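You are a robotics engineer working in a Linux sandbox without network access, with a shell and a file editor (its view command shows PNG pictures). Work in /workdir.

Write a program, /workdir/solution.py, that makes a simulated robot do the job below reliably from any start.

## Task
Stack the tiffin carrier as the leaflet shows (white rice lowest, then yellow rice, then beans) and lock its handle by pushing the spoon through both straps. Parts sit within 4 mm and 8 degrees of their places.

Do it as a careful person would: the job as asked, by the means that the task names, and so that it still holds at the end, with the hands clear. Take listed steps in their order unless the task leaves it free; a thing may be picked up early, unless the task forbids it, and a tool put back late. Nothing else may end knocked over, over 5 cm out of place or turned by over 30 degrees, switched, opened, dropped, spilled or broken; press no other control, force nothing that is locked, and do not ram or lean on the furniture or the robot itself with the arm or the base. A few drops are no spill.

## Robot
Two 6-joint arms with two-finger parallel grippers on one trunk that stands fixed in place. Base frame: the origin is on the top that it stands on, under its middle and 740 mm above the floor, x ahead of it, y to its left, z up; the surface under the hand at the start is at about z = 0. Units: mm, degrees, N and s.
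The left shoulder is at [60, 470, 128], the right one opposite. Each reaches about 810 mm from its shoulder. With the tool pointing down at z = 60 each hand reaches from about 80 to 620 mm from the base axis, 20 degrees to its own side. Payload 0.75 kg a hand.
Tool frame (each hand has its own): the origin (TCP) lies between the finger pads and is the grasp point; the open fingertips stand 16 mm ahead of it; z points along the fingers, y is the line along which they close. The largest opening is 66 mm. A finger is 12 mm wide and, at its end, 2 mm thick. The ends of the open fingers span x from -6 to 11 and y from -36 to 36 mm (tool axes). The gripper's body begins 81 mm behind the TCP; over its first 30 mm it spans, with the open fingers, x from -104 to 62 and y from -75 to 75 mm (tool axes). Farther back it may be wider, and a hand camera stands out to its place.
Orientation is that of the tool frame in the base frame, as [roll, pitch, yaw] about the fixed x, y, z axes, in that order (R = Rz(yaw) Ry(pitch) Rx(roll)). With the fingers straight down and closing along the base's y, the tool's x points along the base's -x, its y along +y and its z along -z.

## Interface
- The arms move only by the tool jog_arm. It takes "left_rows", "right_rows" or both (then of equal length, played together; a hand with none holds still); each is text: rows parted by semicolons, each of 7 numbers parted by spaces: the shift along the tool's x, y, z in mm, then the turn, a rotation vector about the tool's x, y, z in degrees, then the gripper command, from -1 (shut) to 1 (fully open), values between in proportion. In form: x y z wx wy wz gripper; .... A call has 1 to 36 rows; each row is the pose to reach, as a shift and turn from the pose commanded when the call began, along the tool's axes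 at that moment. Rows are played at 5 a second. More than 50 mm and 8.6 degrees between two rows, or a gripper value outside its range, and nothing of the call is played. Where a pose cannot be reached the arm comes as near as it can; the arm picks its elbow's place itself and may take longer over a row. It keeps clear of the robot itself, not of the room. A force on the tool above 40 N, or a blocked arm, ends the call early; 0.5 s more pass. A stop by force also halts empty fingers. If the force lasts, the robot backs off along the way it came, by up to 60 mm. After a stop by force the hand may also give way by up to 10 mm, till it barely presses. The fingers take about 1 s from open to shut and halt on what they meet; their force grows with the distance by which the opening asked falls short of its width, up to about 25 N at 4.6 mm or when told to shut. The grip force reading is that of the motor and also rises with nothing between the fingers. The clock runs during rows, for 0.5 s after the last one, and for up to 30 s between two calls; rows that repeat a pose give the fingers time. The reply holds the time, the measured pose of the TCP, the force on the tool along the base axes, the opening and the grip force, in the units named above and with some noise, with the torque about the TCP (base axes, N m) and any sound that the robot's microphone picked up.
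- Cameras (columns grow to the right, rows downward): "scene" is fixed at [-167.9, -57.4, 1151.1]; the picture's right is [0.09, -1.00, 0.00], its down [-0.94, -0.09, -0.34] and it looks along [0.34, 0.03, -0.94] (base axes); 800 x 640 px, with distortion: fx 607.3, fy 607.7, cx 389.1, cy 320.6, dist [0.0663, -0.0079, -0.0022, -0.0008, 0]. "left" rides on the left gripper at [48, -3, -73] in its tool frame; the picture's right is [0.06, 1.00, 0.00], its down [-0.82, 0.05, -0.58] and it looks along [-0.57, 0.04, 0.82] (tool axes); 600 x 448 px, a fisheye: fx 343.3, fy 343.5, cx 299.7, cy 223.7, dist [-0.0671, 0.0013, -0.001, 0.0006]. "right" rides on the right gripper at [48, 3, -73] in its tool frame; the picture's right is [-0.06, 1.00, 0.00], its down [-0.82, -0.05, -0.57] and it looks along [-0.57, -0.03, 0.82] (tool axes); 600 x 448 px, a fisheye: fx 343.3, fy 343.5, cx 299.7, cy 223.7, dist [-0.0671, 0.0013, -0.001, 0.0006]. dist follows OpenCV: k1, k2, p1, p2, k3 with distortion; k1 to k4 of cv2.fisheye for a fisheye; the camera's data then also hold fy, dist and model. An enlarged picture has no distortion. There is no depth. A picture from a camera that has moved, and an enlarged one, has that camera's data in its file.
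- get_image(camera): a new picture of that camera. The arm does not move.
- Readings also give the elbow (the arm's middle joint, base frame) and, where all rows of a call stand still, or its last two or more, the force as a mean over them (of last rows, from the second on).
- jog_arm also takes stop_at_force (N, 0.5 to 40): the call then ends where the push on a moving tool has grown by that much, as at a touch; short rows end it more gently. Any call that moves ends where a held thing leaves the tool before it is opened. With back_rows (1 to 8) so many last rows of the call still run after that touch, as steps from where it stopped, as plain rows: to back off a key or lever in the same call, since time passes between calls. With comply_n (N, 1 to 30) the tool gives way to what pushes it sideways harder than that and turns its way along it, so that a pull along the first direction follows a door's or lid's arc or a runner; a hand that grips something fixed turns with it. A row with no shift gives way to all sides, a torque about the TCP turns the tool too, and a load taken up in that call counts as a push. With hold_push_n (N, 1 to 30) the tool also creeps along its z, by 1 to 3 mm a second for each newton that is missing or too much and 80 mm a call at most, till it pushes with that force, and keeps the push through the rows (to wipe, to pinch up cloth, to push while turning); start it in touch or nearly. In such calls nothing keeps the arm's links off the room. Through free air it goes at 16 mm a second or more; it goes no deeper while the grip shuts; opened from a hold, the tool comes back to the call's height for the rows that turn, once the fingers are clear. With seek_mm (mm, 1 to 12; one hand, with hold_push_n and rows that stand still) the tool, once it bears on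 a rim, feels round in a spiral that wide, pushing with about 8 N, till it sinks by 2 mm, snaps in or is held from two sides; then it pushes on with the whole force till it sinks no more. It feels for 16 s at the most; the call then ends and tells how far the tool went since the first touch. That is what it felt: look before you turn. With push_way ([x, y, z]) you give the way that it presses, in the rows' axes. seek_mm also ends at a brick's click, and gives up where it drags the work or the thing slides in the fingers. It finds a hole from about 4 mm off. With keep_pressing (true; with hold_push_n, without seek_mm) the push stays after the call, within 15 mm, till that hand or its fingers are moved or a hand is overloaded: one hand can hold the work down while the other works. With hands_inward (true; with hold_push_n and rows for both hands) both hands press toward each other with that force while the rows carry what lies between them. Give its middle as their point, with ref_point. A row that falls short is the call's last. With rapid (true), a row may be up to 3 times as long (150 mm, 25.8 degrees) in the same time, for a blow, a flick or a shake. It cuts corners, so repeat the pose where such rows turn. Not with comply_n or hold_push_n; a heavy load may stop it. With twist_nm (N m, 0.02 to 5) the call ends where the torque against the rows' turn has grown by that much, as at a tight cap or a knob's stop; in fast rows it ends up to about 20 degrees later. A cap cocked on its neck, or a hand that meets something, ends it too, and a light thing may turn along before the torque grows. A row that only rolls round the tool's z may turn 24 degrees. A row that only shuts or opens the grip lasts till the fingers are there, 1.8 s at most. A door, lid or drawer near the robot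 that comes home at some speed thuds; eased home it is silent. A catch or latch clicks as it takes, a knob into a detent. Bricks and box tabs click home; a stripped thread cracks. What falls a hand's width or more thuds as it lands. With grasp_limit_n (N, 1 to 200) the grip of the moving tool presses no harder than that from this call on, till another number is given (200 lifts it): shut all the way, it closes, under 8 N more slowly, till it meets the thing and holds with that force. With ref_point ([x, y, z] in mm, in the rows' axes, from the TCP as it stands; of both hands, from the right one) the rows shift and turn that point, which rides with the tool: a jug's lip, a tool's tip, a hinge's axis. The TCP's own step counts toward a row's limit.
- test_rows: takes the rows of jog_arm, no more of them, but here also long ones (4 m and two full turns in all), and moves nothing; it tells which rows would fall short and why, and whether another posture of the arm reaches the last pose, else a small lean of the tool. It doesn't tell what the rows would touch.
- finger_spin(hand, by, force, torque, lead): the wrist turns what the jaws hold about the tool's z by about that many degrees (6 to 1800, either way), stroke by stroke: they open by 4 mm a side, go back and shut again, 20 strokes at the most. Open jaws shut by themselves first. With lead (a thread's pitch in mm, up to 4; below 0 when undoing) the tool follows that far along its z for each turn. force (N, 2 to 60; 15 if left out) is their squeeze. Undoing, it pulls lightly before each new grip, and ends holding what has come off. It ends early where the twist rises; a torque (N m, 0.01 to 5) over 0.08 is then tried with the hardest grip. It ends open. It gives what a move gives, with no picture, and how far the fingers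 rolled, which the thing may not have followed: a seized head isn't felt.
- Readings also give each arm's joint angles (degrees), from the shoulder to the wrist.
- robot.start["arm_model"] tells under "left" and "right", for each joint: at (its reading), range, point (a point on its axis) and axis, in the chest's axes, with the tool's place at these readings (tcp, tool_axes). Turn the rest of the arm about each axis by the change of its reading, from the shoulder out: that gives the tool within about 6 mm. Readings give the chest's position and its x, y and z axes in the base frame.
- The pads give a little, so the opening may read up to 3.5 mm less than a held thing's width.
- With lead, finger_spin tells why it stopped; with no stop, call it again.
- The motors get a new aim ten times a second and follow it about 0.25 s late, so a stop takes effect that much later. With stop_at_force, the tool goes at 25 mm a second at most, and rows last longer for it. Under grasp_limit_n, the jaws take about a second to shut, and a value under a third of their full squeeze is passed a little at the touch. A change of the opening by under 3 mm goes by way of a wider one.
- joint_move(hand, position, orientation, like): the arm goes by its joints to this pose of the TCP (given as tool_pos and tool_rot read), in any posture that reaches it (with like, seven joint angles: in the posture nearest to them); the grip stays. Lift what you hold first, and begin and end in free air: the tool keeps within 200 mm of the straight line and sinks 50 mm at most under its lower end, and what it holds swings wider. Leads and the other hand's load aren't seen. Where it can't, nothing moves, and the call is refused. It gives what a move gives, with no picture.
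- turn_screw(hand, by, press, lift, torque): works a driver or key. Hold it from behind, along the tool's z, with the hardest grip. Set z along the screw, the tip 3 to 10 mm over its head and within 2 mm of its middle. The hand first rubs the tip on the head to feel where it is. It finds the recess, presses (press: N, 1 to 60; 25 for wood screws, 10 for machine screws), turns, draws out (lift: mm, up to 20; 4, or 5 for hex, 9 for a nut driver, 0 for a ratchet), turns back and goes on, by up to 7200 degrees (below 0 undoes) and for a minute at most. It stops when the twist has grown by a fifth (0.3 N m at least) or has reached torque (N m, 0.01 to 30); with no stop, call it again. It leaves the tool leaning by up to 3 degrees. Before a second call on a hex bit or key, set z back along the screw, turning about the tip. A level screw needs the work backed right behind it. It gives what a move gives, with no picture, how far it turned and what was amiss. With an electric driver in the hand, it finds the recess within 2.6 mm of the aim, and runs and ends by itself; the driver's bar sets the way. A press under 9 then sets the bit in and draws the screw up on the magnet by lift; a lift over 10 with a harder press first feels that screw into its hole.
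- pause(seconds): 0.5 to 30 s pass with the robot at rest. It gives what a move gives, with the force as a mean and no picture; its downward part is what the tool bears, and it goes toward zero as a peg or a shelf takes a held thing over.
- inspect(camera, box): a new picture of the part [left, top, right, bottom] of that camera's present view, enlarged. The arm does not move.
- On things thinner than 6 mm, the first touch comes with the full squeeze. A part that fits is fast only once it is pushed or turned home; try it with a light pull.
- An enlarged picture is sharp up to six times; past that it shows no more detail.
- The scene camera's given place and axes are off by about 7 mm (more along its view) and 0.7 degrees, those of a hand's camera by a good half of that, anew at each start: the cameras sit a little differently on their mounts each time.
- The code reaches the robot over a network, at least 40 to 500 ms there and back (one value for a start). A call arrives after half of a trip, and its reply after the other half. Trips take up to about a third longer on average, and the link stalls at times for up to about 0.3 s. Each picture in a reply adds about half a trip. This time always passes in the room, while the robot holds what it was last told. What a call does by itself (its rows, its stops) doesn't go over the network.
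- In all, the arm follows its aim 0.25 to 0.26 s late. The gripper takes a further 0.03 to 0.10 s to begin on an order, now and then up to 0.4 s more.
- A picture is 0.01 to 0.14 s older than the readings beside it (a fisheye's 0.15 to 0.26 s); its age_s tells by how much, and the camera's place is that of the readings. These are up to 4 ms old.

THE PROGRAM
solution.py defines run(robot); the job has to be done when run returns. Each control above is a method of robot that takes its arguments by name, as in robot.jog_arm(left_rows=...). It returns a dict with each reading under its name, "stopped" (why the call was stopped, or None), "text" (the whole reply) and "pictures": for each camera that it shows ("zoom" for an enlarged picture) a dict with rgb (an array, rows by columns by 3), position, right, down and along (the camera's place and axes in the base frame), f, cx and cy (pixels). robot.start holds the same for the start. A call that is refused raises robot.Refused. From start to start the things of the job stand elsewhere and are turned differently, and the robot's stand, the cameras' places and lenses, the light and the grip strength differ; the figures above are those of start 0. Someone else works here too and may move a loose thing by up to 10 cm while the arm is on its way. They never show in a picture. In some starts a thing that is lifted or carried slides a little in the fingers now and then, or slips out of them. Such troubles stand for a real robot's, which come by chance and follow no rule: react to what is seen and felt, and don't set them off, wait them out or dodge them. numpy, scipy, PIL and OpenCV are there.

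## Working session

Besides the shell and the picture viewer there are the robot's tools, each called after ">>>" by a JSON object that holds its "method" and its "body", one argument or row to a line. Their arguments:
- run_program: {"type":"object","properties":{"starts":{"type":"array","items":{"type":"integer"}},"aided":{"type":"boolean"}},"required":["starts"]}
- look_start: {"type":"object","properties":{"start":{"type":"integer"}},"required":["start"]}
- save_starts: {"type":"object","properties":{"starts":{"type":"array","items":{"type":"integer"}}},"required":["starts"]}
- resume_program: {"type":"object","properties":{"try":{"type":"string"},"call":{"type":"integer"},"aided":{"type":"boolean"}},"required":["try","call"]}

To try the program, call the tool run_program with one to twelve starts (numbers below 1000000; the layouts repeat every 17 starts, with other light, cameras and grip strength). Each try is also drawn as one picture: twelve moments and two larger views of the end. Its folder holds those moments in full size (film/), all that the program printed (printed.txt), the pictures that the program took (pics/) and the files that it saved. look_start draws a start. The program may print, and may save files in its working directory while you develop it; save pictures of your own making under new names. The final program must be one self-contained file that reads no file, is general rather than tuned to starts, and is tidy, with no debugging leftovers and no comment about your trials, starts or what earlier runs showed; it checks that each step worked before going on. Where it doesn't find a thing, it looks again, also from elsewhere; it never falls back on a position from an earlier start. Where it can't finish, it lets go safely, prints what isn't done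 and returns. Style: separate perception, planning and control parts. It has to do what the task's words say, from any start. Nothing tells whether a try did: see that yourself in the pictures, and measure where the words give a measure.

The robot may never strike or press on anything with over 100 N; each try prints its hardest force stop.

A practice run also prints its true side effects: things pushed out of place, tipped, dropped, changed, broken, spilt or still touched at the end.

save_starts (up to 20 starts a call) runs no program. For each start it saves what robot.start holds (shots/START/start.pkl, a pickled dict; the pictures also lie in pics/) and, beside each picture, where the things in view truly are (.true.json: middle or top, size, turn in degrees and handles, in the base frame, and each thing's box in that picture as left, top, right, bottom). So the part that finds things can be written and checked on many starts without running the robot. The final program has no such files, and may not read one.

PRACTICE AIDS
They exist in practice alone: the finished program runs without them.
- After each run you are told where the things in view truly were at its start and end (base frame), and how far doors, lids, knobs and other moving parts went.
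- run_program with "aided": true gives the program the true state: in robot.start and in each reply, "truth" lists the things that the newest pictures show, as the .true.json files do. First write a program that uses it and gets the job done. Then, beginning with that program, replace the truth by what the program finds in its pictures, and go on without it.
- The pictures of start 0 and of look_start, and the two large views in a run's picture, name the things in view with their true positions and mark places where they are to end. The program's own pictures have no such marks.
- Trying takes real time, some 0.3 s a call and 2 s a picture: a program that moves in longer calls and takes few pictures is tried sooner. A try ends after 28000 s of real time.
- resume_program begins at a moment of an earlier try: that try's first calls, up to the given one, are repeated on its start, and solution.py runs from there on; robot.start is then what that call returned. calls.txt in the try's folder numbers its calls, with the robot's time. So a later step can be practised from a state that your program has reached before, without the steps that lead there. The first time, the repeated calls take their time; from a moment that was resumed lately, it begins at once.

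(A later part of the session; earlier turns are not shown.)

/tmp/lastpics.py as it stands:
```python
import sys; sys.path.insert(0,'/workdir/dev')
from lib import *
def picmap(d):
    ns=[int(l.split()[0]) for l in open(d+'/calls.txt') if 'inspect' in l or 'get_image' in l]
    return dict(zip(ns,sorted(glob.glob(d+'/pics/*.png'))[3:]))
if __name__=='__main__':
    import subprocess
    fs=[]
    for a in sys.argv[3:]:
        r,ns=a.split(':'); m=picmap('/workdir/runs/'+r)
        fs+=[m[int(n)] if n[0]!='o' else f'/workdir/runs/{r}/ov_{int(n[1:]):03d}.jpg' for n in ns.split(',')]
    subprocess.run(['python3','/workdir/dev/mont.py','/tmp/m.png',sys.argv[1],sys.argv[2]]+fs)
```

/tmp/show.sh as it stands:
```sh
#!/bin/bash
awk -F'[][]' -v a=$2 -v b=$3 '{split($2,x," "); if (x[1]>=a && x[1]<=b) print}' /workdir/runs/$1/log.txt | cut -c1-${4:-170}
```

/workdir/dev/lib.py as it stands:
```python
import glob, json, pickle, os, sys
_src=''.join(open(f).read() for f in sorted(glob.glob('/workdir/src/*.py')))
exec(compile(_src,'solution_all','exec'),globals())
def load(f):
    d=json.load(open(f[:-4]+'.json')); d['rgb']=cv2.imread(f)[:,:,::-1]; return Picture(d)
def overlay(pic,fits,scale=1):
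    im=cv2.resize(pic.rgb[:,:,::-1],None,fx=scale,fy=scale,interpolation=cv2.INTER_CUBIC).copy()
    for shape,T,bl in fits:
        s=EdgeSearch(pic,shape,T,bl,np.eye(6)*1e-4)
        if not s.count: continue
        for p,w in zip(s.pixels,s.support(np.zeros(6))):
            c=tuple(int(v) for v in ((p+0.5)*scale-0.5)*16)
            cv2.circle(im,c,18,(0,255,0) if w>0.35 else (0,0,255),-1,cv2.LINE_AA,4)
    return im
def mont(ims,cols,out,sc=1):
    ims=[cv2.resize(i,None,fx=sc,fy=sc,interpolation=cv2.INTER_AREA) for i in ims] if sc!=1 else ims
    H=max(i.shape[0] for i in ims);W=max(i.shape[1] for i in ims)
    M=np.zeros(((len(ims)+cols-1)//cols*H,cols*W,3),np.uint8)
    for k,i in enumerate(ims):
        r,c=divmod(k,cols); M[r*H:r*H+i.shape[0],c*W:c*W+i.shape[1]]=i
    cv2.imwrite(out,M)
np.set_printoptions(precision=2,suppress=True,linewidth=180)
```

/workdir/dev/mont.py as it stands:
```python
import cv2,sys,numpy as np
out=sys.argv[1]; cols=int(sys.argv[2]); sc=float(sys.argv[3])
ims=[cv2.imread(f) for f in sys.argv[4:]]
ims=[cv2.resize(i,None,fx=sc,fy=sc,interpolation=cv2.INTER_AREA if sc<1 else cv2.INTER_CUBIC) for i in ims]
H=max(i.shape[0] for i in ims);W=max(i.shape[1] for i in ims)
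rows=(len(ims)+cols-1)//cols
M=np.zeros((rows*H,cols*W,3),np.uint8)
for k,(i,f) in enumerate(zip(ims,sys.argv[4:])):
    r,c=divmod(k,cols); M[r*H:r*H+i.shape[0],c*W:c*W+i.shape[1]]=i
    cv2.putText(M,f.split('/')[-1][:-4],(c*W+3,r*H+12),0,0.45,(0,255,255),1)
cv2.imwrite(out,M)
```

>>> {"method": "run_program", "body": {
  "starts": [1031,2042,2048,2050,2055,3060,3062,3064,3066,3068,3070,3073],
  "aided": true
}}

```text
start 1031: the program ran to its end; ended at 1047 s after 524 calls; force stops 0; side effects: none; picture: runs/029_start1031/film.png
truly, at the start (base frame, mm): tiffin carrier frame middle [335.0, 187.0, 92.0], turned 13.0 degrees; deep tiffin tier middle [292.0, 29.0, 29.0], turned -171.0 degrees; medium tiffin tier middle [405.0, 522.0, 25.0], turned -177.0 degrees; shallow tiffin tier middle [229.0, 338.0, 21.0], turned -91.0 degrees; tiffin lid middle [355.0, -178.0, 12.0], turned -58.0 degrees; carrier handle middle [464.0, 347.0, 29.0], turned -83.0 degrees; locking spoon middle [132.0, -142.0, 23.0], turned -117.0 degrees; spoon block middle [129.0, -148.0, 12.0], turned -117.0 degrees; leaflet middle [620.0, -246.0, 133.0], turned -99.0 degrees
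truly, at the end (base frame, mm): tiffin carrier frame middle [338.0, 179.0, 92.0], turned 11.0 degrees; deep tiffin tier middle [339.0, 179.0, 32.0], turned -169.0 degrees; medium tiffin tier middle [339.0, 179.0, 82.0], turned -169.0 degrees; shallow tiffin tier middle [338.0, 180.0, 124.0], turned -169.0 degrees; tiffin lid middle [338.0, 180.0, 153.0], turned 180.0 degrees; carrier handle middle [338.0, 180.0, 194.0], turned -169.0 degrees; locking spoon middle [326.0, 178.0, 167.0], turned -169.0 degrees
FAULT white rice z55 d144
Trouble with the white rice: inj
Trouble with the white rice: the white rice is not where it was
FAULT yellow rice z174 d187
Trouble with the yellow rice: inj
FAULT beans z77 d195
Trouble with the beans: inj
Trouble with the handle: the handle is not where it was
FAULT spoon z34 d193
Trouble with the spoon: inj
The carrier is stacked and locked.
calls 524 sim 1047s real 2224s

start 2042: the program ran to its end; ended at 1064 s after 517 calls; force stops 0; side effects: tiffin handle was dropped, not set down; tiffin medium was dropped, not set down; picture: runs/029_start2042/film.png
truly, at the start (base frame, mm): tiffin carrier frame middle [393.0, 138.0, 92.0], turned 102.0 degrees; deep tiffin tier middle [159.0, -52.0, 29.0], turned 80.0 degrees; medium tiffin tier middle [266.0, 472.0, 25.0], turned -158.0 degrees; shallow tiffin tier middle [203.0, 165.0, 21.0], turned 22.0 degrees; tiffin lid middle [307.0, -100.0, 12.0], turned 0.0 degrees; carrier handle middle [242.0, 312.0, 29.0], turned 141.0 degrees; locking spoon middle [64.0, -258.0, 23.0], turned -93.0 degrees; leaflet middle [528.0, -236.0, 133.0], turned -95.0 degrees; spoon block middle [63.0, -265.0, 12.0], turned -93.0 degrees
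truly, at the end (base frame, mm): tiffin carrier frame middle [394.0, 138.0, 92.0], turned 102.0 degrees; deep tiffin tier middle [394.0, 138.0, 32.0], turned -78.0 degrees; medium tiffin tier middle [394.0, 136.0, 82.0], turned -77.0 degrees; shallow tiffin tier middle [394.0, 137.0, 124.0], turned 101.0 degrees; tiffin lid middle [394.0, 138.0, 153.0], turned 40.0 degrees; carrier handle middle [393.0, 139.0, 194.0], turned 102.0 degrees; locking spoon middle [390.0, 153.0, 167.0], turned 102.0 degrees; leaflet middle [528.0, -236.0, 133.0], turned -95.0 degrees; spoon block middle [63.0, -265.0, 12.0], turned -93.0 degrees
FAULT white rice z39 d290
Trouble with the white rice: inj
Trouble with the white rice: the left arm was stopped: stopped in row 10 (left hand): the held thing left the tool; the commanded pose is now the measured one
FAULT yellow rice z152 d257
Trouble with the yellow rice: inj
FAULT handle z234 d157
Trouble with the handle: inj
FAULT spoon z82 d294
Trouble with the spoon: inj
FAULT spoon z215 d278
Trouble with the spoon: inj
The carrier is stacked and locked.
calls 517 sim 1064s real 2154s

start 2048: the program ran to its end; ended at 3761 s after 1065 calls; force stops 0; side effects: none; picture: runs/029_start2048/film.png
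truly, at the start (base frame, mm): tiffin carrier frame middle [277.0, 141.0, 92.0], turned -77.0 degrees; deep tiffin tier middle [387.0, -53.0, 29.0], turned -152.0 degrees; medium tiffin tier middle [360.0, 469.0, 25.0], turned 172.0 degrees; shallow tiffin tier middle [469.0, 120.0, 21.0], turned 29.0 degrees; tiffin lid middle [312.0, -250.0, 12.0], turned -137.0 degrees; carrier handle middle [253.0, 302.0, 29.0], turned 15.0 degrees; locking spoon middle [142.0, -152.0, 23.0], turned -98.0 degrees; spoon block middle [141.0, -159.0, 12.0], turned -98.0 degrees; leaflet middle [612.0, -202.0, 133.0], turned -90.0 degrees
truly, at the end (base frame, mm): tiffin carrier frame middle [277.0, 141.0, 92.0], turned -77.0 degrees; deep tiffin tier middle [157.0, -141.0, 51.0], turned 117.0 degrees; medium tiffin tier middle [360.0, 469.0, 25.0], turned 172.0 degrees; shallow tiffin tier middle [469.0, 120.0, 21.0], turned 29.0 degrees; tiffin lid middle [312.0, -250.0, 12.0], turned -137.0 degrees; carrier handle middle [253.0, 302.0, 29.0], turned 15.0 degrees; locking spoon middle [-64.0, -286.0, 4.0], turned 46.0 degrees; spoon block middle [119.0, -245.0, 12.0], turned -101.0 degrees
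Trouble with the white rice: the white rice is not where it was
FAULT white rice z226 d187
Trouble with the white rice: inj
Trouble with the white rice: the white rice is not where it was
Trouble with the white rice: not found: white rice
Trouble with the white rice: the white rice is not where it was
Trouble with the white rice: the white rice is not where it was
Trouble with the white rice: the white rice is not where it was
Trouble with the white rice: the white rice is not where it was
Trouble with the white rice: not found: white rice
Trouble with the white rice: the white rice is not where it was
Trouble with the white rice: the white rice is not where it was
Trouble with the white rice: the white rice is not where it was
Giving up: the white rice could not be brought into the carrier
Not in the carrier: white rice, yellow rice, beans, lid, handle, spoon
calls 1065 sim 3761s real 6882s

start 2050: the program ran to its end; ended at 1025 s after 496 calls; force stops 0; side effects: none; picture: runs/029_start2050/film.png
truly, at the start (base frame, mm): tiffin carrier frame middle [211.0, 66.0, 92.0], turned 106.0 degrees; deep tiffin tier middle [194.0, -116.0, 29.0], turned -2.0 degrees; medium tiffin tier middle [252.0, 409.0, 25.0], turned -175.0 degrees; shallow tiffin tier middle [523.0, 15.0, 21.0], turned 146.0 degrees; tiffin lid middle [350.0, -115.0, 12.0], turned -8.0 degrees; carrier handle middle [340.0, 279.0, 29.0], turned -39.0 degrees; locking spoon middle [298.0, -323.0, 23.0], turned -89.0 degrees; spoon block middle [298.0, -330.0, 12.0], turned -89.0 degrees; leaflet middle [555.0, -321.0, 133.0], turned -86.0 degrees
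truly, at the end (base frame, mm): tiffin carrier frame middle [211.0, 65.0, 92.0], turned 106.0 degrees; deep tiffin tier middle [210.0, 64.0, 32.0], turned -74.0 degrees; medium tiffin tier middle [210.0, 65.0, 82.0], turned 106.0 degrees; shallow tiffin tier middle [209.0, 66.0, 124.0], turned 106.0 degrees; tiffin lid middle [211.0, 66.0, 153.0], turned 39.0 degrees; carrier handle middle [210.0, 64.0, 194.0], turned -74.0 degrees; locking spoon middle [215.0, 53.0, 167.0], turned -74.0 degrees; spoon block middle [297.0, -333.0, 12.0], turned -88.0 degrees; leaflet middle [555.0, -321.0, 133.0], turned -86.0 degrees
FAULT yellow rice z79 d309
Trouble with the yellow rice: inj
Trouble with the lid: the lid is not where it was
FAULT lid z55 d215
Trouble with the lid: inj
FAULT handle z233 d162
Trouble with the handle: inj
FAULT spoon z136 d262
Trouble with the spoon: inj
FAULT spoon z105 d261
Trouble with the spoon: inj
The carrier is stacked and locked.
calls 496 sim 1025s real 2157s

start 2055: the program ran to its end; ended at 1103 s after 616 calls; force stops 1, the hardest at 47 N; side effects: none; picture: runs/029_start2055/film.png
truly, at the start (base frame, mm): tiffin carrier frame middle [97.0, 143.0, 92.0], turned 43.0 degrees; deep tiffin tier middle [244.0, -63.0, 29.0], turned 84.0 degrees; medium tiffin tier middle [95.0, 313.0, 25.0], turned -172.0 degrees; shallow tiffin tier middle [262.0, 172.0, 21.0], turned -90.0 degrees; tiffin lid middle [269.0, -341.0, 12.0], turned 14.0 degrees; carrier handle middle [323.0, 339.0, 29.0], turned 19.0 degrees; locking spoon middle [118.0, -296.0, 23.0], turned -124.0 degrees; leaflet middle [492.0, -119.0, 133.0], turned -94.0 degrees; spoon block middle [114.0, -302.0, 12.0], turned -124.0 degrees
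truly, at the end (base frame, mm): tiffin carrier frame middle [107.0, 128.0, 92.0], turned 45.0 degrees; deep tiffin tier middle [107.0, 126.0, 32.0], turned 45.0 degrees; medium tiffin tier middle [107.0, 127.0, 82.0], turned 45.0 degrees; shallow tiffin tier middle [107.0, 127.0, 124.0], turned 45.0 degrees; tiffin lid middle [108.0, 127.0, 153.0], turned -14.0 degrees; carrier handle middle [108.0, 128.0, 194.0], turned 45.0 degrees; locking spoon middle [171.0, -151.0, 4.0], turned -144.0 degrees; spoon block middle [114.0, -302.0, 12.0], turned -124.0 degrees
Trouble with the white rice: the frame does not stay in its place
FAULT beans z192 d195
Trouble with the beans: inj
FAULT lid z89 d201
Trouble with the lid: inj
FAULT spoon z118 d350
Trouble with the spoon: inj
Trouble with the spoon: the spoon has slid toward the fingertips
Trouble with the spoon: the spoon has slid toward the fingertips
Trouble with the spoon: the right arm was stopped: stopped in row 1 (right hand): the force on the tool passed its limit at 47 N (the readings are from after the stop); the commanded pose is now the measured one
Trouble with the spoon: the spoon has slid toward the fingertips
FAULT spoon z72 d265
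Trouble with the spoon: inj
Trouble with the spoon: the fingers missed the spoon
Trouble with the spoon: the right arm was stopped: stopped in row 9 (right hand): the held thing left the tool; the commanded pose is now the measured one
Trouble with the spoon: the spoon has slid toward the fingertips
Trouble with the spoon: the spoon has slid toward the fingertips
Trouble with the spoon: the spoon has slid toward the fingertips
Trouble with the spoon: the fingers missed the spoon
Giving up: the spoon could not be brought into the carrier
Not in the carrier: spoon
calls 616 sim 1103s real 2341s

start 3060: the program ran to its end; ended at 1090 s after 540 calls; force stops 0; side effects: none; picture: runs/029_start3060/film.png
truly, at the start (base frame, mm): tiffin carrier frame middle [229.0, -57.0, 92.0], turned -44.0 degrees; deep tiffin tier middle [328.0, -232.0, 29.0], turned -95.0 degrees; medium tiffin tier middle [278.0, 173.0, 25.0], turned 11.0 degrees; shallow tiffin tier middle [408.0, -34.0, 21.0], turned 143.0 degrees; tiffin lid middle [309.0, -496.0, 12.0], turned 117.0 degrees; carrier handle middle [445.0, 255.0, 29.0], turned 108.0 degrees; locking spoon middle [193.0, -303.0, 23.0], turned -116.0 degrees; spoon block middle [190.0, -310.0, 12.0], turned -116.0 degrees; leaflet middle [595.0, -393.0, 133.0], turned -91.0 degrees
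truly, at the end (base frame, mm): tiffin carrier frame middle [229.0, -56.0, 92.0], turned -44.0 degrees; deep tiffin tier middle [230.0, -56.0, 32.0], turned 136.0 degrees; medium tiffin tier middle [229.0, -56.0, 82.0], turned -43.0 degrees; shallow tiffin tier middle [229.0, -56.0, 124.0], turned 136.0 degrees; tiffin lid middle [228.0, -57.0, 153.0], turned -141.0 degrees; carrier handle middle [229.0, -55.0, 194.0], turned 136.0 degrees; locking spoon middle [238.0, -64.0, 167.0], turned -44.0 degrees; spoon block middle [193.0, -309.0, 12.0], turned -115.0 degrees; leaflet middle [595.0, -393.0, 133.0], turned -91.0 degrees
FAULT yellow rice z138 d177
Trouble with the yellow rice: inj
FAULT beans z107 d169
Trouble with the beans: inj
Trouble with the beans: the beans is not held as it should be
Trouble with the beans: the right arm was stopped: stopped in row 1 (right hand): the held thing left the tool; the commanded pose is now the measured one
FAULT lid z226 d67
Trouble with the lid: inj
Trouble with the spoon: the right arm was stopped: stopped in row 8 (right hand): the held thing left the tool; the commanded pose is now the measured one
FAULT spoon z311 d301
Trouble with the spoon: inj
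The carrier is stacked and locked.
calls 540 sim 1090s real 2343s

start 3062: the program ran to its end; ended at 962 s after 544 calls; force stops 0; side effects: tiffin handle was dropped, not set down; tiffin lid was dropped, not set down; picture: runs/029_start3062/film.png
truly, at the start (base frame, mm): tiffin carrier frame middle [393.0, 138.0, 92.0], turned 102.0 degrees; deep tiffin tier middle [159.0, -52.0, 29.0], turned 80.0 degrees; medium tiffin tier middle [266.0, 472.0, 25.0], turned -158.0 degrees; shallow tiffin tier middle [203.0, 165.0, 21.0], turned 22.0 degrees; tiffin lid middle [308.0, -100.0, 12.0], turned 0.0 degrees; carrier handle middle [242.0, 312.0, 29.0], turned 141.0 degrees; locking spoon middle [64.0, -258.0, 23.0], turned -93.0 degrees; leaflet middle [528.0, -236.0, 133.0], turned -95.0 degrees; spoon block middle [63.0, -265.0, 12.0], turned -93.0 degrees
truly, at the end (base frame, mm): tiffin carrier frame middle [448.0, 83.0, 92.0], turned 102.0 degrees; deep tiffin tier middle [449.0, 83.0, 32.0], turned 103.0 degrees; medium tiffin tier middle [449.0, 83.0, 82.0], turned 103.0 degrees; shallow tiffin tier middle [448.0, 82.0, 124.0], turned 103.0 degrees; tiffin lid middle [449.0, 83.0, 153.0], turned 123.0 degrees; carrier handle middle [449.0, 82.0, 194.0], turned 102.0 degrees; locking spoon middle [446.0, 96.0, 167.0], turned 103.0 degrees; leaflet middle [528.0, -236.0, 133.0], turned -95.0 degrees; spoon block middle [63.0, -267.0, 12.0], turned -93.0 degrees
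FAULT white rice z87 d263
Trouble with the white rice: inj
FAULT yellow rice z121 d317
Trouble with the yellow rice: inj
FAULT lid z212 d307
Trouble with the lid: inj
FAULT handle z197 d180
Trouble with the handle: inj
FAULT spoon z169 d182
Trouble with the spoon: inj
The carrier is stacked and locked.
calls 544 sim 962s real 2095s

start 3064: the program ran to its end; ended at 1142 s after 581 calls; force stops 0; side effects: tiffin medium was dropped, not set down; tiffin shallow was dropped, not set down; tiffin lid was dropped, not set down; tiffin handle was dropped, not set down; picture: runs/029_start3064/film.png
truly, at the start (base frame, mm): tiffin carrier frame middle [359.0, 40.0, 92.0], turned 166.0 degrees; deep tiffin tier middle [200.0, -96.0, 29.0], turned -98.0 degrees; medium tiffin tier middle [468.0, 377.0, 25.0], turned 64.0 degrees; shallow tiffin tier middle [279.0, 286.0, 21.0], turned 131.0 degrees; tiffin lid middle [374.0, -184.0, 12.0], turned -178.0 degrees; carrier handle middle [484.0, 159.0, 29.0], turned 95.0 degrees; locking spoon middle [264.0, -348.0, 23.0], turned -77.0 degrees; spoon block middle [265.0, -355.0, 12.0], turned -77.0 degrees; leaflet middle [658.0, -228.0, 133.0], turned -91.0 degrees
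truly, at the end (base frame, mm): tiffin carrier frame middle [360.0, 40.0, 92.0], turned 166.0 degrees; deep tiffin tier middle [359.0, 40.0, 32.0], turned 165.0 degrees; medium tiffin tier middle [359.0, 41.0, 82.0], turned -14.0 degrees; shallow tiffin tier middle [359.0, 41.0, 124.0], turned 166.0 degrees; tiffin lid middle [360.0, 41.0, 153.0], turned 158.0 degrees; carrier handle middle [361.0, 39.0, 194.0], turned 166.0 degrees; locking spoon middle [347.0, 42.0, 167.0], turned 166.0 degrees; spoon block middle [265.0, -355.0, 12.0], turned -77.0 degrees
FAULT yellow rice z182 d203
Trouble with the yellow rice: inj
FAULT beans z225 d141
Trouble with the beans: inj
FAULT lid z223 d164
Trouble with the lid: inj
FAULT handle z148 d154
Trouble with the handle: inj
FAULT spoon z47 d208
Trouble with the spoon: inj
FAULT spoon z167 d184
Trouble with the spoon: inj
The carrier is stacked and locked.
calls 581 sim 1142s real 2290s

start 3066: the program ran to its end; ended at 772 s after 411 calls; force stops 0; side effects: none; picture: runs/029_start3066/film.png
truly, at the start (base frame, mm): tiffin carrier frame middle [407.0, 138.0, 92.0], turned 169.0 degrees; deep tiffin tier middle [207.0, -183.0, 29.0], turned -92.0 degrees; medium tiffin tier middle [275.0, 377.0, 25.0], turned -149.0 degrees; shallow tiffin tier middle [231.0, -21.0, 21.0], turned -53.0 degrees; tiffin lid middle [434.0, -372.0, 12.0], turned 156.0 degrees; carrier handle middle [269.0, 169.0, 29.0], turned 94.0 degrees; locking spoon middle [231.0, -397.0, 23.0], turned -114.0 degrees; spoon block middle [228.0, -403.0, 12.0], turned -114.0 degrees; leaflet middle [657.0, -263.0, 133.0], turned -90.0 degrees
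truly, at the end (base frame, mm): tiffin carrier frame middle [407.0, 138.0, 92.0], turned 169.0 degrees; deep tiffin tier middle [408.0, 136.0, 32.0], turned 169.0 degrees; medium tiffin tier middle [407.0, 136.0, 82.0], turned -12.0 degrees; shallow tiffin tier middle [408.0, 136.0, 124.0], turned -12.0 degrees; tiffin lid middle [407.0, 138.0, 153.0], turned -105.0 degrees; carrier handle middle [293.0, 145.0, 15.0], turned 111.0 degrees; locking spoon middle [231.0, -397.0, 23.0], turned -114.0 degrees; spoon block middle [228.0, -403.0, 12.0], turned -114.0 degrees
FAULT white rice z84 d329
Trouble with the white rice: inj
Trouble with the white rice: the white rice is not where it was
FAULT yellow rice z178 d162
Trouble with the yellow rice: inj
FAULT lid z83 d155
Trouble with the lid: inj
FAULT handle z117 d178
Trouble with the handle: inj
Trouble with the handle: no grip takes the handle to the carrier
Trouble with the handle: no grip takes the handle to the carrier
Trouble with the handle: no grip takes the handle to the carrier
Giving up: the handle could not be brought into the carrier
Not in the carrier: handle, spoon
calls 411 sim 772s real 1710s

start 3068: the program ran to its end; ended at 1143 s after 538 calls; force stops 0; side effects: none; picture: runs/029_start3068/film.png
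truly, at the start (base frame, mm): tiffin carrier frame middle [276.0, 141.0, 92.0], turned -77.0 degrees; deep tiffin tier middle [387.0, -53.0, 29.0], turned -152.0 degrees; medium tiffin tier middle [360.0, 470.0, 25.0], turned 172.0 degrees; shallow tiffin tier middle [469.0, 120.0, 21.0], turned 29.0 degrees; tiffin lid middle [312.0, -250.0, 12.0], turned -137.0 degrees; carrier handle middle [253.0, 303.0, 29.0], turned 15.0 degrees; locking spoon middle [142.0, -152.0, 23.0], turned -98.0 degrees; spoon block middle [141.0, -159.0, 12.0], turned -98.0 degrees; leaflet middle [612.0, -202.0, 133.0], turned -90.0 degrees
truly, at the end (base frame, mm): tiffin carrier frame middle [348.0, 168.0, 92.0], turned -90.0 degrees; deep tiffin tier middle [349.0, 169.0, 32.0], turned -90.0 degrees; medium tiffin tier middle [349.0, 169.0, 82.0], turned 90.0 degrees; shallow tiffin tier middle [347.0, 169.0, 124.0], turned -90.0 degrees; tiffin lid middle [349.0, 168.0, 153.0], turned -108.0 degrees; carrier handle middle [347.0, 167.0, 194.0], turned -90.0 degrees; locking spoon middle [348.0, 181.0, 167.0], turned 90.0 degrees
FAULT yellow rice z137 d213
Trouble with the yellow rice: inj
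Trouble with the yellow rice: the left arm was stopped: stopped in row 10 (left hand): the held thing left the tool; the commanded pose is now the measured one
FAULT lid z242 d150
Trouble with the lid: inj
FAULT spoon z149 d210
Trouble with the spoon: inj
FAULT spoon z183 d205
Trouble with the spoon: inj
The carrier is stacked and locked.
calls 538 sim 1143s real 2530s

start 3070: the program ran to its end; ended at 1174 s after 586 calls; force stops 0; side effects: tiffin shallow was dropped, not set down; tiffin handle was dropped, not set down; picture: runs/029_start3070/film.png
truly, at the start (base frame, mm): tiffin carrier frame middle [211.0, 66.0, 92.0], turned 106.0 degrees; deep tiffin tier middle [194.0, -116.0, 29.0], turned -2.0 degrees; medium tiffin tier middle [252.0, 409.0, 25.0], turned -175.0 degrees; shallow tiffin tier middle [523.0, 15.0, 21.0], turned 146.0 degrees; tiffin lid middle [350.0, -115.0, 12.0], turned -8.0 degrees; carrier handle middle [340.0, 279.0, 29.0], turned -39.0 degrees; locking spoon middle [298.0, -323.0, 23.0], turned -89.0 degrees; spoon block middle [298.0, -330.0, 12.0], turned -89.0 degrees; leaflet middle [555.0, -321.0, 133.0], turned -86.0 degrees
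truly, at the end (base frame, mm): tiffin carrier frame middle [211.0, 66.0, 92.0], turned 106.0 degrees; deep tiffin tier middle [212.0, 67.0, 32.0], turned 106.0 degrees; medium tiffin tier middle [212.0, 65.0, 82.0], turned 106.0 degrees; shallow tiffin tier middle [212.0, 65.0, 124.0], turned 106.0 degrees; tiffin lid middle [212.0, 64.0, 153.0], turned -18.0 degrees; carrier handle middle [210.0, 65.0, 194.0], turned -74.0 degrees; locking spoon middle [215.0, 54.0, 167.0], turned -74.0 degrees; spoon block middle [298.0, -330.0, 12.0], turned -89.0 degrees; leaflet middle [555.0, -321.0, 133.0], turned -86.0 degrees
Trouble with the white rice: the left arm finds no free way
FAULT white rice z21 d162
Trouble with the white rice: inj
FAULT beans z173 d196
Trouble with the beans: inj
Trouble with the beans: the beans is not where it was
FAULT lid z76 d210
Trouble with the lid: inj
FAULT handle z129 d206
Trouble with the handle: inj
Trouble with the handle: the handle is not where it was
FAULT spoon z92 d353
Trouble with the spoon: inj
The carrier is stacked and locked.
calls 586 sim 1174s real 2364s

start 3073: the program ran to its end; ended at 929 s after 547 calls; force stops 0; side effects: tiffin lid was dropped, not set down; tiffin deep was dropped, not set down; picture: runs/029_start3073/film.png
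truly, at the start (base frame, mm): tiffin carrier frame middle [499.0, 26.0, 92.0], turned -84.0 degrees; deep tiffin tier middle [170.0, -124.0, 29.0], turned -43.0 degrees; medium tiffin tier middle [236.0, 342.0, 25.0], turned 85.0 degrees; shallow tiffin tier middle [282.0, 112.0, 21.0], turned 86.0 degrees; tiffin lid middle [381.0, -358.0, 12.0], turned -48.0 degrees; carrier handle middle [405.0, 291.0, 29.0], turned 126.0 degrees; locking spoon middle [239.0, -398.0, 23.0], turned -109.0 degrees; leaflet middle [584.0, -310.0, 133.0], turned -88.0 degrees; spoon block middle [237.0, -405.0, 12.0], turned -109.0 degrees
truly, at the end (base frame, mm): tiffin carrier frame middle [499.0, 26.0, 92.0], turned -85.0 degrees; deep tiffin tier middle [500.0, 26.0, 32.0], turned -85.0 degrees; medium tiffin tier middle [499.0, 26.0, 82.0], turned -85.0 degrees; shallow tiffin tier middle [500.0, 25.0, 124.0], turned 95.0 degrees; tiffin lid middle [501.0, 26.0, 153.0], turned 28.0 degrees; carrier handle middle [499.0, 24.0, 194.0], turned 95.0 degrees; locking spoon middle [499.0, 37.0, 167.0], turned 96.0 degrees; spoon block middle [237.0, -405.0, 12.0], turned -109.0 degrees; leaflet middle [584.0, -310.0, 133.0], turned -88.0 degrees
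FAULT white rice z100 d174
Trouble with the white rice: inj
FAULT yellow rice z72 d406
Trouble with the yellow rice: inj
FAULT lid z137 d203
Trouble with the lid: inj
FAULT spoon z197 d294
Trouble with the spoon: inj
Trouble with the spoon: the spoon has slid toward the fingertips
FAULT spoon z68 d195
Trouble with the spoon: inj
The carrier is stacked and locked.
calls 547 sim 929s real 2014s
```

```bash
cd /workdir; diff -rq src src_029; grep "== \(FAULT\|search\|identify\|TROUBLE\|plan\|colours\|close_on\)" runs/029_start2048/log.txt | sed -n 8,75p | cut -c1-150
```

```text
[ 20    25] == identify lid [ 295. -175.]  white rice: n232 0.29 0.28 0.27 0.26 lid: n176 0.84
[ 22    25] == colours left white rice True 
[ 22    25] == identify white rice [390. -55.]  white rice: n397 0.71 0.71 0.69 0.68
[ 26    32] == identify spoon [ 140. -150.]  spoon: n333 0.71
[ 42    53] == plan white rice left cost 1.8 tilt 0 at [-4.6 50.9 41. ] last True [274.1 142.9   2.9]
[ 48    76] == TROUBLE the white rice is not where it was
[ 49    78] == search  white rice
[ 53    84] == colours left white rice True 
[ 53    84] == identify white rice [345.  15.]  white rice: n423 0.76 0.75 0.59 0.58
[ 53    84] == plan white rice right cost 0.0 tilt 0 at [-0.7 51.1 41. ] last False [120. 100.   0.]
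[ 58   113] == close_on white rice
[ 66   130] == FAULT white rice [184.2 -22.  225.9] 187
[ 66   130] == TROUBLE inj
[ 70   135] == identify None [274.  142.4]  white rice: n327 0.34 0.34 0.33 0.33
[ 71   135] == identify None [274.  142.4]  white rice: n113 0.19 0.18 0.15 0.15
[ 71   135] == search  white rice
[ 74   161] == identify None [ 295. -215.]  white rice: n414 0.33 0.33 0.33 0.32
[ 75   161] == identify None [250. 130.]  white rice: n226 0.31 0.31 0.30 0.27
[ 76   161] == identify None [ 145. -140.]  white rice: n406 0.17 0.16 0.16 0.15
[ 77   161] == identify None [220. 200.]  white rice: n327 0.17 0.15 0.15 0.15
[ 78   161] == identify None [25.  5.]  white rice: n131 0.31 0.30 0.30 0.29
[ 80   161] == identify None [274.  142.4]  white rice: n324 0.29 0.29 0.28 0.28
[ 84   234] == identify None [245. 115.]  white rice: n359 0.28 0.27 0.27 0.27
[ 85   234] == identify None [ 285. -225.]  white rice: n195 0.27 0.27 0.26 0.26
[ 86   234] == identify None [ 145. -145.]  white rice: n420 0.17 0.17 0.16 0.16
[ 87   234] == identify None [-55. -50.]  white rice: n145 0.57 0.56 0.26 0.22
[ 90   234] == colours left white rice True 
[ 90   234] == identify white rice [ -20. -105.]  white rice: n241 0.63 0.63 0.61 0.57
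[ 91   234] == plan white rice right cost 0.6 tilt 16 at [-1.7 51.1 42. ] last False [270. -50.   0.]
[ 97   310] == TROUBLE the white rice is not where it was
[ 98   311] == search  white rice
[102   323] == identify None [220.  80.]  white rice: n366 0.26 0.26 0.26 0.26
[103   323] == identify None [ 210. -255.]  white rice: n226 0.19 0.19 0.18 0.18
[104   323] == identify None [ 155. -135.]  white rice: n372 0.37 0.36 0.36 0.32
[105   323] == identify None [-10. -45.]  white rice: n213 0.27 0.24 0.24 0.23
[111   368] == identify None [ 130. -190.]  white rice: n300 0.31 0.28 0.24 0.21
[112   368] == identify None [45. 25.]  white rice: n137 0.28 0.26 0.25 0.25
[114   368] == identify None [ -80. -105.]  white rice: n308 0.51 0.51 0.49 0.48
[116   368] == identify None [ -65. -220.]  white rice: n302 0.50 0.49 0.49 0.45
[129   428] == identify None [ 280. -170.]  white rice: n377 0.22 0.22 0.21 0.21
[130   428] == identify None [ 145. -160.]  white rice: n329 0.28 0.25 0.21 0.18
[134   446] == identify None [-5. 35.]  white rice: n301 0.24 0.24 0.24 0.23
[135   446] == identify None [ 140. -140.]  white rice: n165 0.24 0.23 0.22 0.22
[136   446] == identify None [-85.  30.]  white rice: n185 0.32 0.27 0.22 0.21
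[140   484] == identify None [ 170. -155.]  white rice: n238 0.22 0.19 0.19 0.19
[143   495] == identify None [ 150. -135.]  white rice: n219 0.22 0.22 0.20 0.20
[144   495] == identify None [ 40. -60.]  white rice: n249 0.28 0.28 0.27 0.27
[147   512] == identify None [260.  25.]  white rice: n183 0.23 0.23 0.22 0.22
[151   518] == identify None [ 155. -135.]  white rice: n397 0.10 0.10 0.10 0.10
[152   518] == identify None [ 155. -130.]  white rice: n390 0.19 0.18 0.18 0.17
[153   518] == identify None [235.  40.]  white rice: n302 0.18 0.16 0.16 0.16
[154   518] == identify None [200. 100.]  white rice: n301 0.32 0.32 0.28 0.27
[158   544] == identify None [  0. -20.]  white rice: n183 0.12 0.12 0.10 0.10
[159   544] == identify None [ 10. -35.]  white rice: n298 0.25 0.22 0.22 0.21
[160   544] == identify None [ 120. -145.]  white rice: n121 0.31 0.27 0.24 0.23
[161   544] == identify None [-75. 115.]  white rice: n0 0.00 0.00 0.00 0.00
[169   582] == identify None [ 125. -120.]  white rice: n150 0.32 0.26 0.25 0.23
[173   588] == identify None [20. 30.]  white rice: n278 0.11 0.10 0.10 0.10
[174   588] == identify None [20. 35.]  white rice: n132 0.25 0.23 0.23 0.23
[176   588] == identify None [-75.  75.]  white rice: n244 0.53 0.51 0.51 0.50
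[180   607] == identify None [ 150. -160.]  white rice: n302 0.33 0.28 0.27 0.24
[181   607] == identify None [10. 20.]  white rice: n189 0.30 0.28 0.28 0.28
[190   643] == identify None [ 150. -135.]  white rice: n334 0.23 0.18 0.18 0.16
[194   656] == identify None [ 15. -25.]  white rice: n213 0.12 0.12 0.12 0.11
[195   656] == identify None [250.  45.]  white rice: n365 0.16 0.16 0.16 0.16
[196   656] == identify None [ 160. -130.]  white rice: n359 0.17 0.16 0.16 0.16
[197   656] == identify None [ 15. -35.]  white rice: n167 0.24 0.24 0.23 0.23
[199   656] == identify None [ -75. -100.]  white rice: n302 0.55 0.55 0.52 0.51
```

View /workdir/runs/029_start2048/film.png

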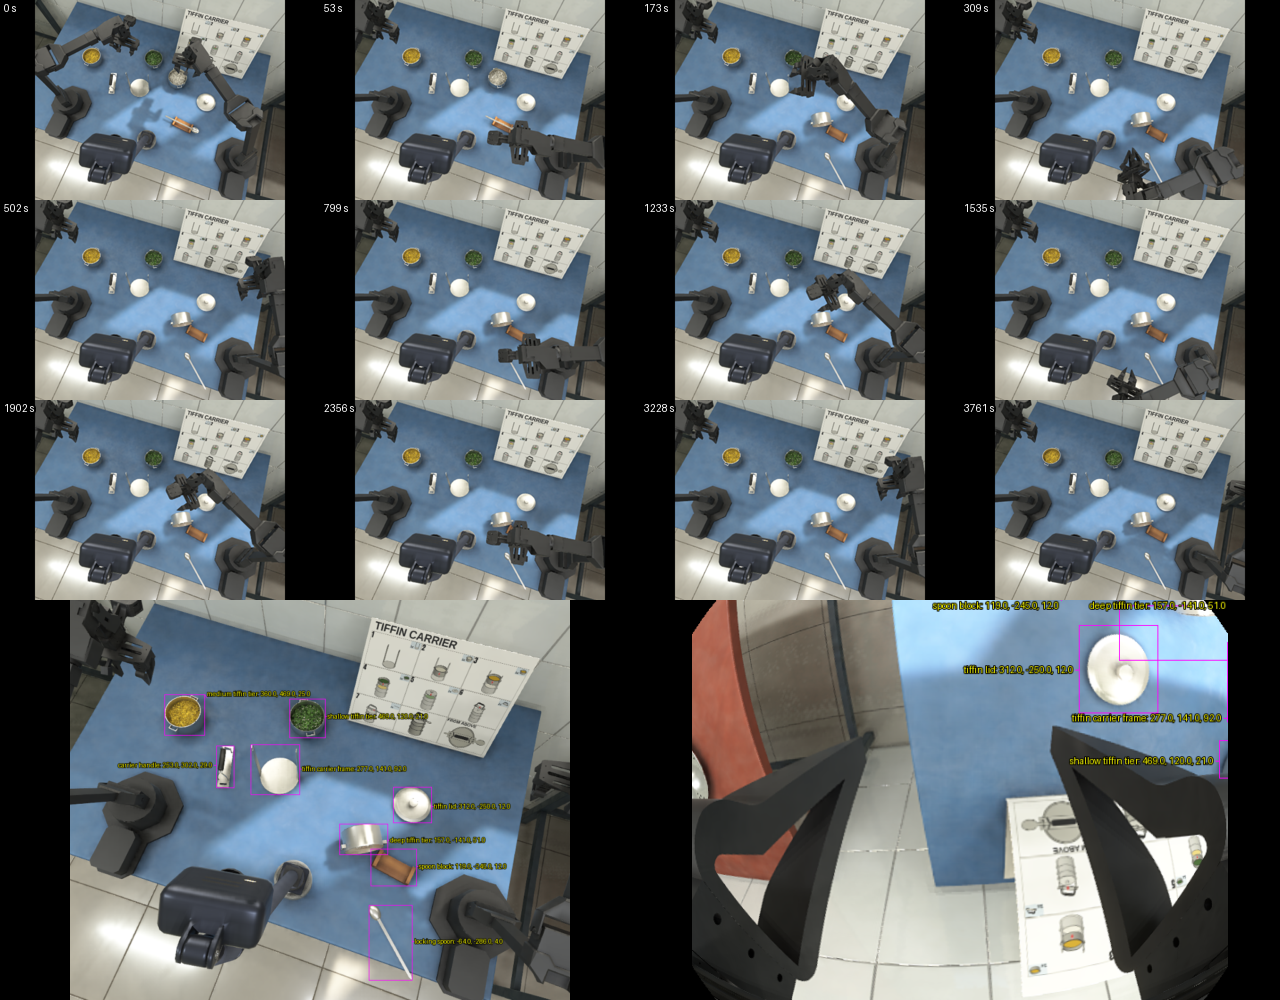

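```bash
cd /workdir; grep "== identify white" runs/029_start2048/log.txt | cut -c1-120; ls runs/029_start2048/ov_090.jpg; python3 /tmp/lastpics.py 3 0.7 029_start2048:o90,o87,o114,o176,o199,o104; for r in runs/029_start*; do echo $r $(grep -c "== identify None" $r/log.txt); done | tr '\n' ' '
```

```text
[ 22    25] == identify white rice [390. -55.]  white rice: n397 0.71 0.71 0.69 0.68
[ 53    84] == identify white rice [345.  15.]  white rice: n423 0.76 0.75 0.59 0.58
[ 90   234] == identify white rice [ -20. -105.]  white rice: n241 0.63 0.63 0.61 0.57
[331  1121] == identify white rice [-75.  90.]  white rice: n302 0.56 0.55 0.54 0.52
[438  1476] == identify white rice [-75. -90.]  white rice: n297 0.55 0.55 0.55 0.53
[523  1786] == identify white rice [-75.  90.]  white rice: n302 0.56 0.56 0.51 0.51
[606  2078] == identify white rice [-75.  95.]  white rice: n301 0.56 0.55 0.52 0.51
[857  2889] == identify white rice [-75. -90.]  white rice: n290 0.56 0.56 0.56 0.53
[952  3302] == identify white rice [-75.  95.]  white rice: n302 0.56 0.56 0.52 0.51
[1056  3684] == identify white rice [-75. -90.]  white rice: n288 0.56 0.55 0.55 0.55
runs/029_start2048/ov_090.jpg
runs/029_start1031 7 runs/029_start2042 2 runs/029_start2048 306 runs/029_start2050 3 runs/029_start2055 0 runs/029_start3060 8 runs/029_start3062 4 runs/029_start3064 9 runs/029_start3066 8 runs/029_start3068 3 runs/029_start3070 2 runs/029_start3073 2 
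```

View /tmp/m.png

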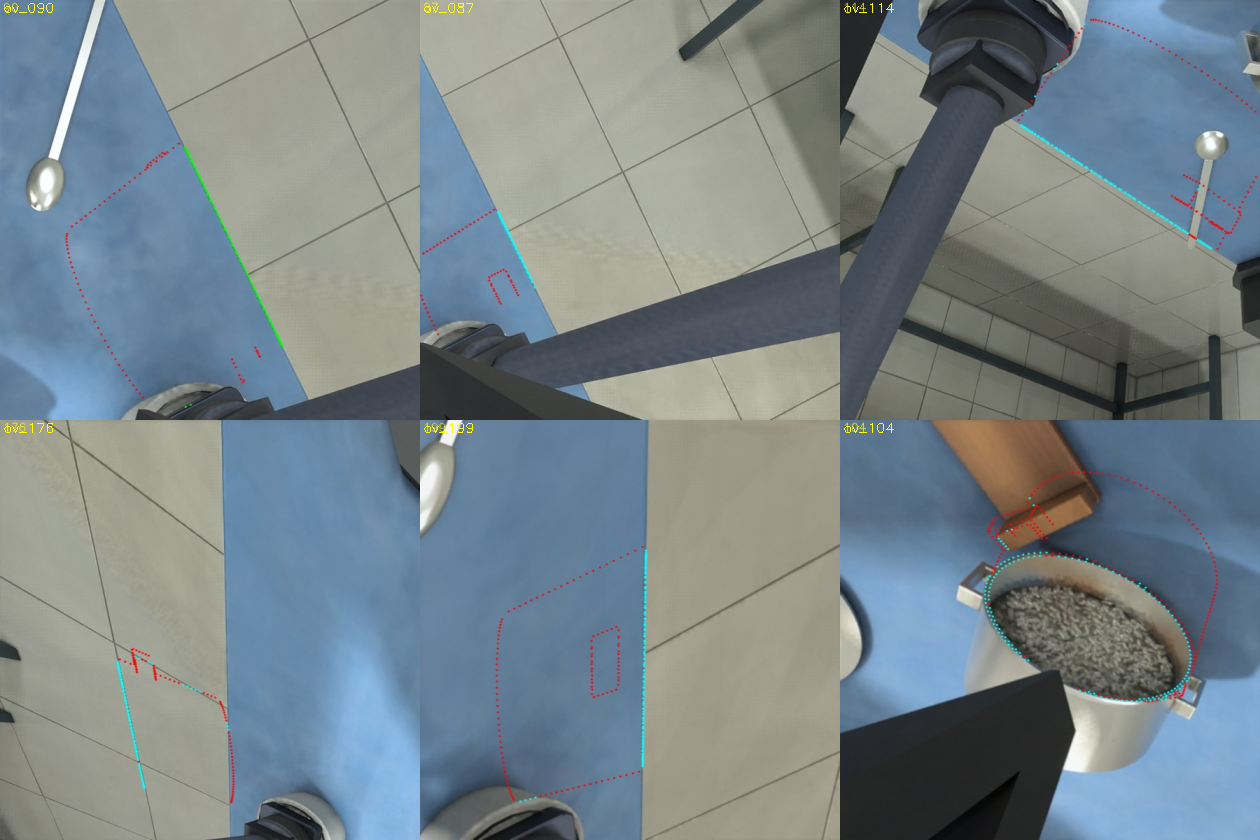

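```bash
cd /workdir; grep "== \(FAULT\|search\|identify\|TROUBLE\|plan\|close_on\|set_down\)\| jaws" runs/029_start2055/log.txt | awk '/plan spoon/{f=1} f' | cut -c1-150 | head -80; echo; grep "== \(FAULT\|search\|identify\|TROUBLE\|plan\)" runs/029_start3066/log.txt | tail -14 | cut -c1-150
```

```text
[423   678] == plan spoon right cost 2.9 tilt 20 at [43.8 -0.  -8.7] last False [270.    0.    4.8]
[429   701] == close_on spoon
[432   705]  jaws right 0 -> 6.9
[434   707] == set_down spoon
[437   714] == FAULT spoon [ 155.7 -216.6  118.2] 350
[437   714] == TROUBLE inj
[438   716]  jaws right 44 -> 44.4
[440   720] == search  spoon
[444   730] == identify spoon [ 170. -180.]  spoon: n315 0.82
[444   730] == plan spoon right cost 2.5 tilt 28 at [44.7  0.  -8. ] last False [270.    0.    4.8]
[448   745] == close_on spoon
[452   750]  jaws right 0 -> 6.8
[454   752] == TROUBLE the spoon has slid toward the fingertips
[454   752] == set_down spoon
[459   759]  jaws right 44 -> 42.9
[461   763] == plan spoon right cost 4.3 tilt 16 at [ 3.5  0.  -6.2] last False [270.   50.    4.8]
[467   787] == close_on spoon
[471   792]  jaws right 0 -> 6.7
[473   794] == TROUBLE the spoon has slid toward the fingertips
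[473   794] == set_down spoon
[479   802] == TROUBLE the right arm was stopped: stopped in row 1 (right hand): the force on the tool passed its limit at 47 N (the readings are from
[480   807] == search  spoon
[484   817] == identify spoon [ 165. -175.]  spoon: n378 0.87
[484   817] == plan spoon right cost 3.1 tilt 28 at [44.7 -0.  -8. ] last False [270.    0.    4.8]
[489   838] == close_on spoon
[493   842]  jaws right 0 -> 7.0
[495   845] == TROUBLE the spoon has slid toward the fingertips
[495   845] == set_down spoon
[500   854]  jaws right 44 -> 44.0
[502   858] == plan spoon right cost 4.1 tilt 0 at [41.  0. -7.] last False [220.    0.    4.8]
[507   872] == close_on spoon
[511   876]  jaws right 0 -> 6.7
[513   879] == set_down spoon
[515   885] == FAULT spoon [ 171.5 -126.4   72.3] 265
[515   885] == TROUBLE inj
[516   886]  jaws right 44 -> 44.0
[518   891] == search  spoon
[521   897] == identify spoon [ 170. -145.]  spoon: n315 0.81
[521   897] == plan spoon right cost 3.4 tilt 20 at [39.2  0.  -5.9] last False [270.    0.    4.8]
[525   914] == close_on spoon
[529   918]  jaws right 0 -> 0.0
[530   920]  jaws right 44 -> 44.1
[531   923] == TROUBLE the fingers missed the spoon
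[532   926] == search  spoon
[536   936] == identify spoon [ 170. -145.]  spoon: n365 0.86
[536   936] == plan spoon right cost 4.0 tilt 0 at [41.  0. -7.] last False [220.    0.    4.8]
[540   950] == close_on spoon
[544   955]  jaws right 0 -> 6.7
[546   958] == TROUBLE the right arm was stopped: stopped in row 9 (right hand): the held thing left the tool; the commanded pose is now the measured 
[547   960]  jaws right 44 -> 43.6
[549   965] == search  spoon
[552   968] == identify spoon [ 175. -145.]  spoon: n365 0.85
[552   968] == plan spoon right cost 4.6 tilt 0 at [41.  0. -7.] last False [220.    0.    4.8]
[557   989] == close_on spoon
[561   994]  jaws right 0 -> 6.8
[563   997] == TROUBLE the spoon has slid toward the fingertips
[563   997] == set_down spoon
[568  1004]  jaws right 44 -> 41.9
[570  1008] == plan spoon right cost 4.7 tilt 16 at [ 6.5 -0.  -6.2] last False [270.    0.    4.8]
[574  1021] == close_on spoon
[578  1026]  jaws right 0 -> 6.9
[580  1028] == TROUBLE the spoon has slid toward the fingertips
[580  1028] == set_down spoon
[585  1037]  jaws right 44 -> 43.8
[587  1041] == plan spoon right cost 5.1 tilt 16 at [-36.5   0.   -6.2] last False [270.    0.    4.8]
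[592  1056] == close_on spoon
[596  1061]  jaws right 0 -> 6.6
[598  1063] == TROUBLE the spoon has slid toward the fingertips
[598  1063] == set_down spoon
[603  1071]  jaws right 44 -> 43.0
[605  1075] == plan spoon right cost 5.1 tilt 20 at [39.2  0.  -5.9] last False [270.    0.    4.8]
[609  1087] == close_on spoon
[613  1093]  jaws right 0 -> 0.0
[614  1095]  jaws right 44 -> 43.9
[615  1098] == TROUBLE the fingers missed the spoon
[615  1098] == TROUBLE the spoon could not be brought into the carrier

[394   719] == FAULT handle [234.9 166.1 116.6] 178
[394   719] == TROUBLE inj
[398   724] == identify None [411.3 139.6]  handle: n207 0.34 0.34 0.34 0.32
[399   724] == identify None [411.3 139.6]  handle: n435 0.35 0.32 0.32 0.32
[399   724] == search  handle
[404   754] == identify handle [268.5 139.9]  handle: n402 0.69 0.18
[404   754] == TROUBLE no grip takes the handle to the carrier
[404   754] == search  handle
[407   759] == identify handle [268.5 139.9]  handle: n402 0.69 0.17
[407   759] == TROUBLE no grip takes the handle to the carrier
[407   759] == search  handle
[410   763] == identify handle [268.5 139.9]  handle: n402 0.68 0.17
[410   763] == TROUBLE no grip takes the handle to the carrier
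[410   763] == TROUBLE the handle could not be brought into the carrier
```

```bash
cd /workdir; sh /tmp/show.sh runs/029_start2055 444 480 215 2>/dev/null | head -70; python3 /tmp/lastpics.py 4 0.55 029_start2055:o451,o454,o470,o473,o510,o513,o543,o563
```

```text
[ WARN:0@0.008] global loadsave.cpp:275 findDecoder imread_('/workdir/runs/029_start2055/ov_451.jpg'): can't open/read file: check file path/integrity
[ WARN:0@0.010] global loadsave.cpp:275 findDecoder imread_('/workdir/runs/029_start2055/ov_470.jpg'): can't open/read file: check file path/integrity
[ WARN:0@0.012] global loadsave.cpp:275 findDecoder imread_('/workdir/runs/029_start2055/ov_510.jpg'): can't open/read file: check file path/integrity
[ WARN:0@0.013] global loadsave.cpp:275 findDecoder imread_('/workdir/runs/029_start2055/ov_543.jpg'): can't open/read file: check file path/integrity
Traceback (most recent call last):
  File "/workdir/dev/mont.py", line 4, in <module>
    ims=[cv2.resize(i,None,fx=sc,fy=sc,interpolation=cv2.INTER_AREA if sc<1 else cv2.INTER_CUBIC) for i in ims]
         ~~~~~~~~~~^^^^^^^^^^^^^^^^^^^^^^^^^^^^^^^^^^^^^^^^^^^^^^^^^^^^^^^^^^^^^^^^^^^^^^^^^^^^^^
cv2.error: OpenCV(4.12.0) /io/opencv/modules/imgproc/src/resize.cpp:4208: error: (-215:Assertion failed) !ssize.empty() in function 'resize'
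```

View /tmp/m.png

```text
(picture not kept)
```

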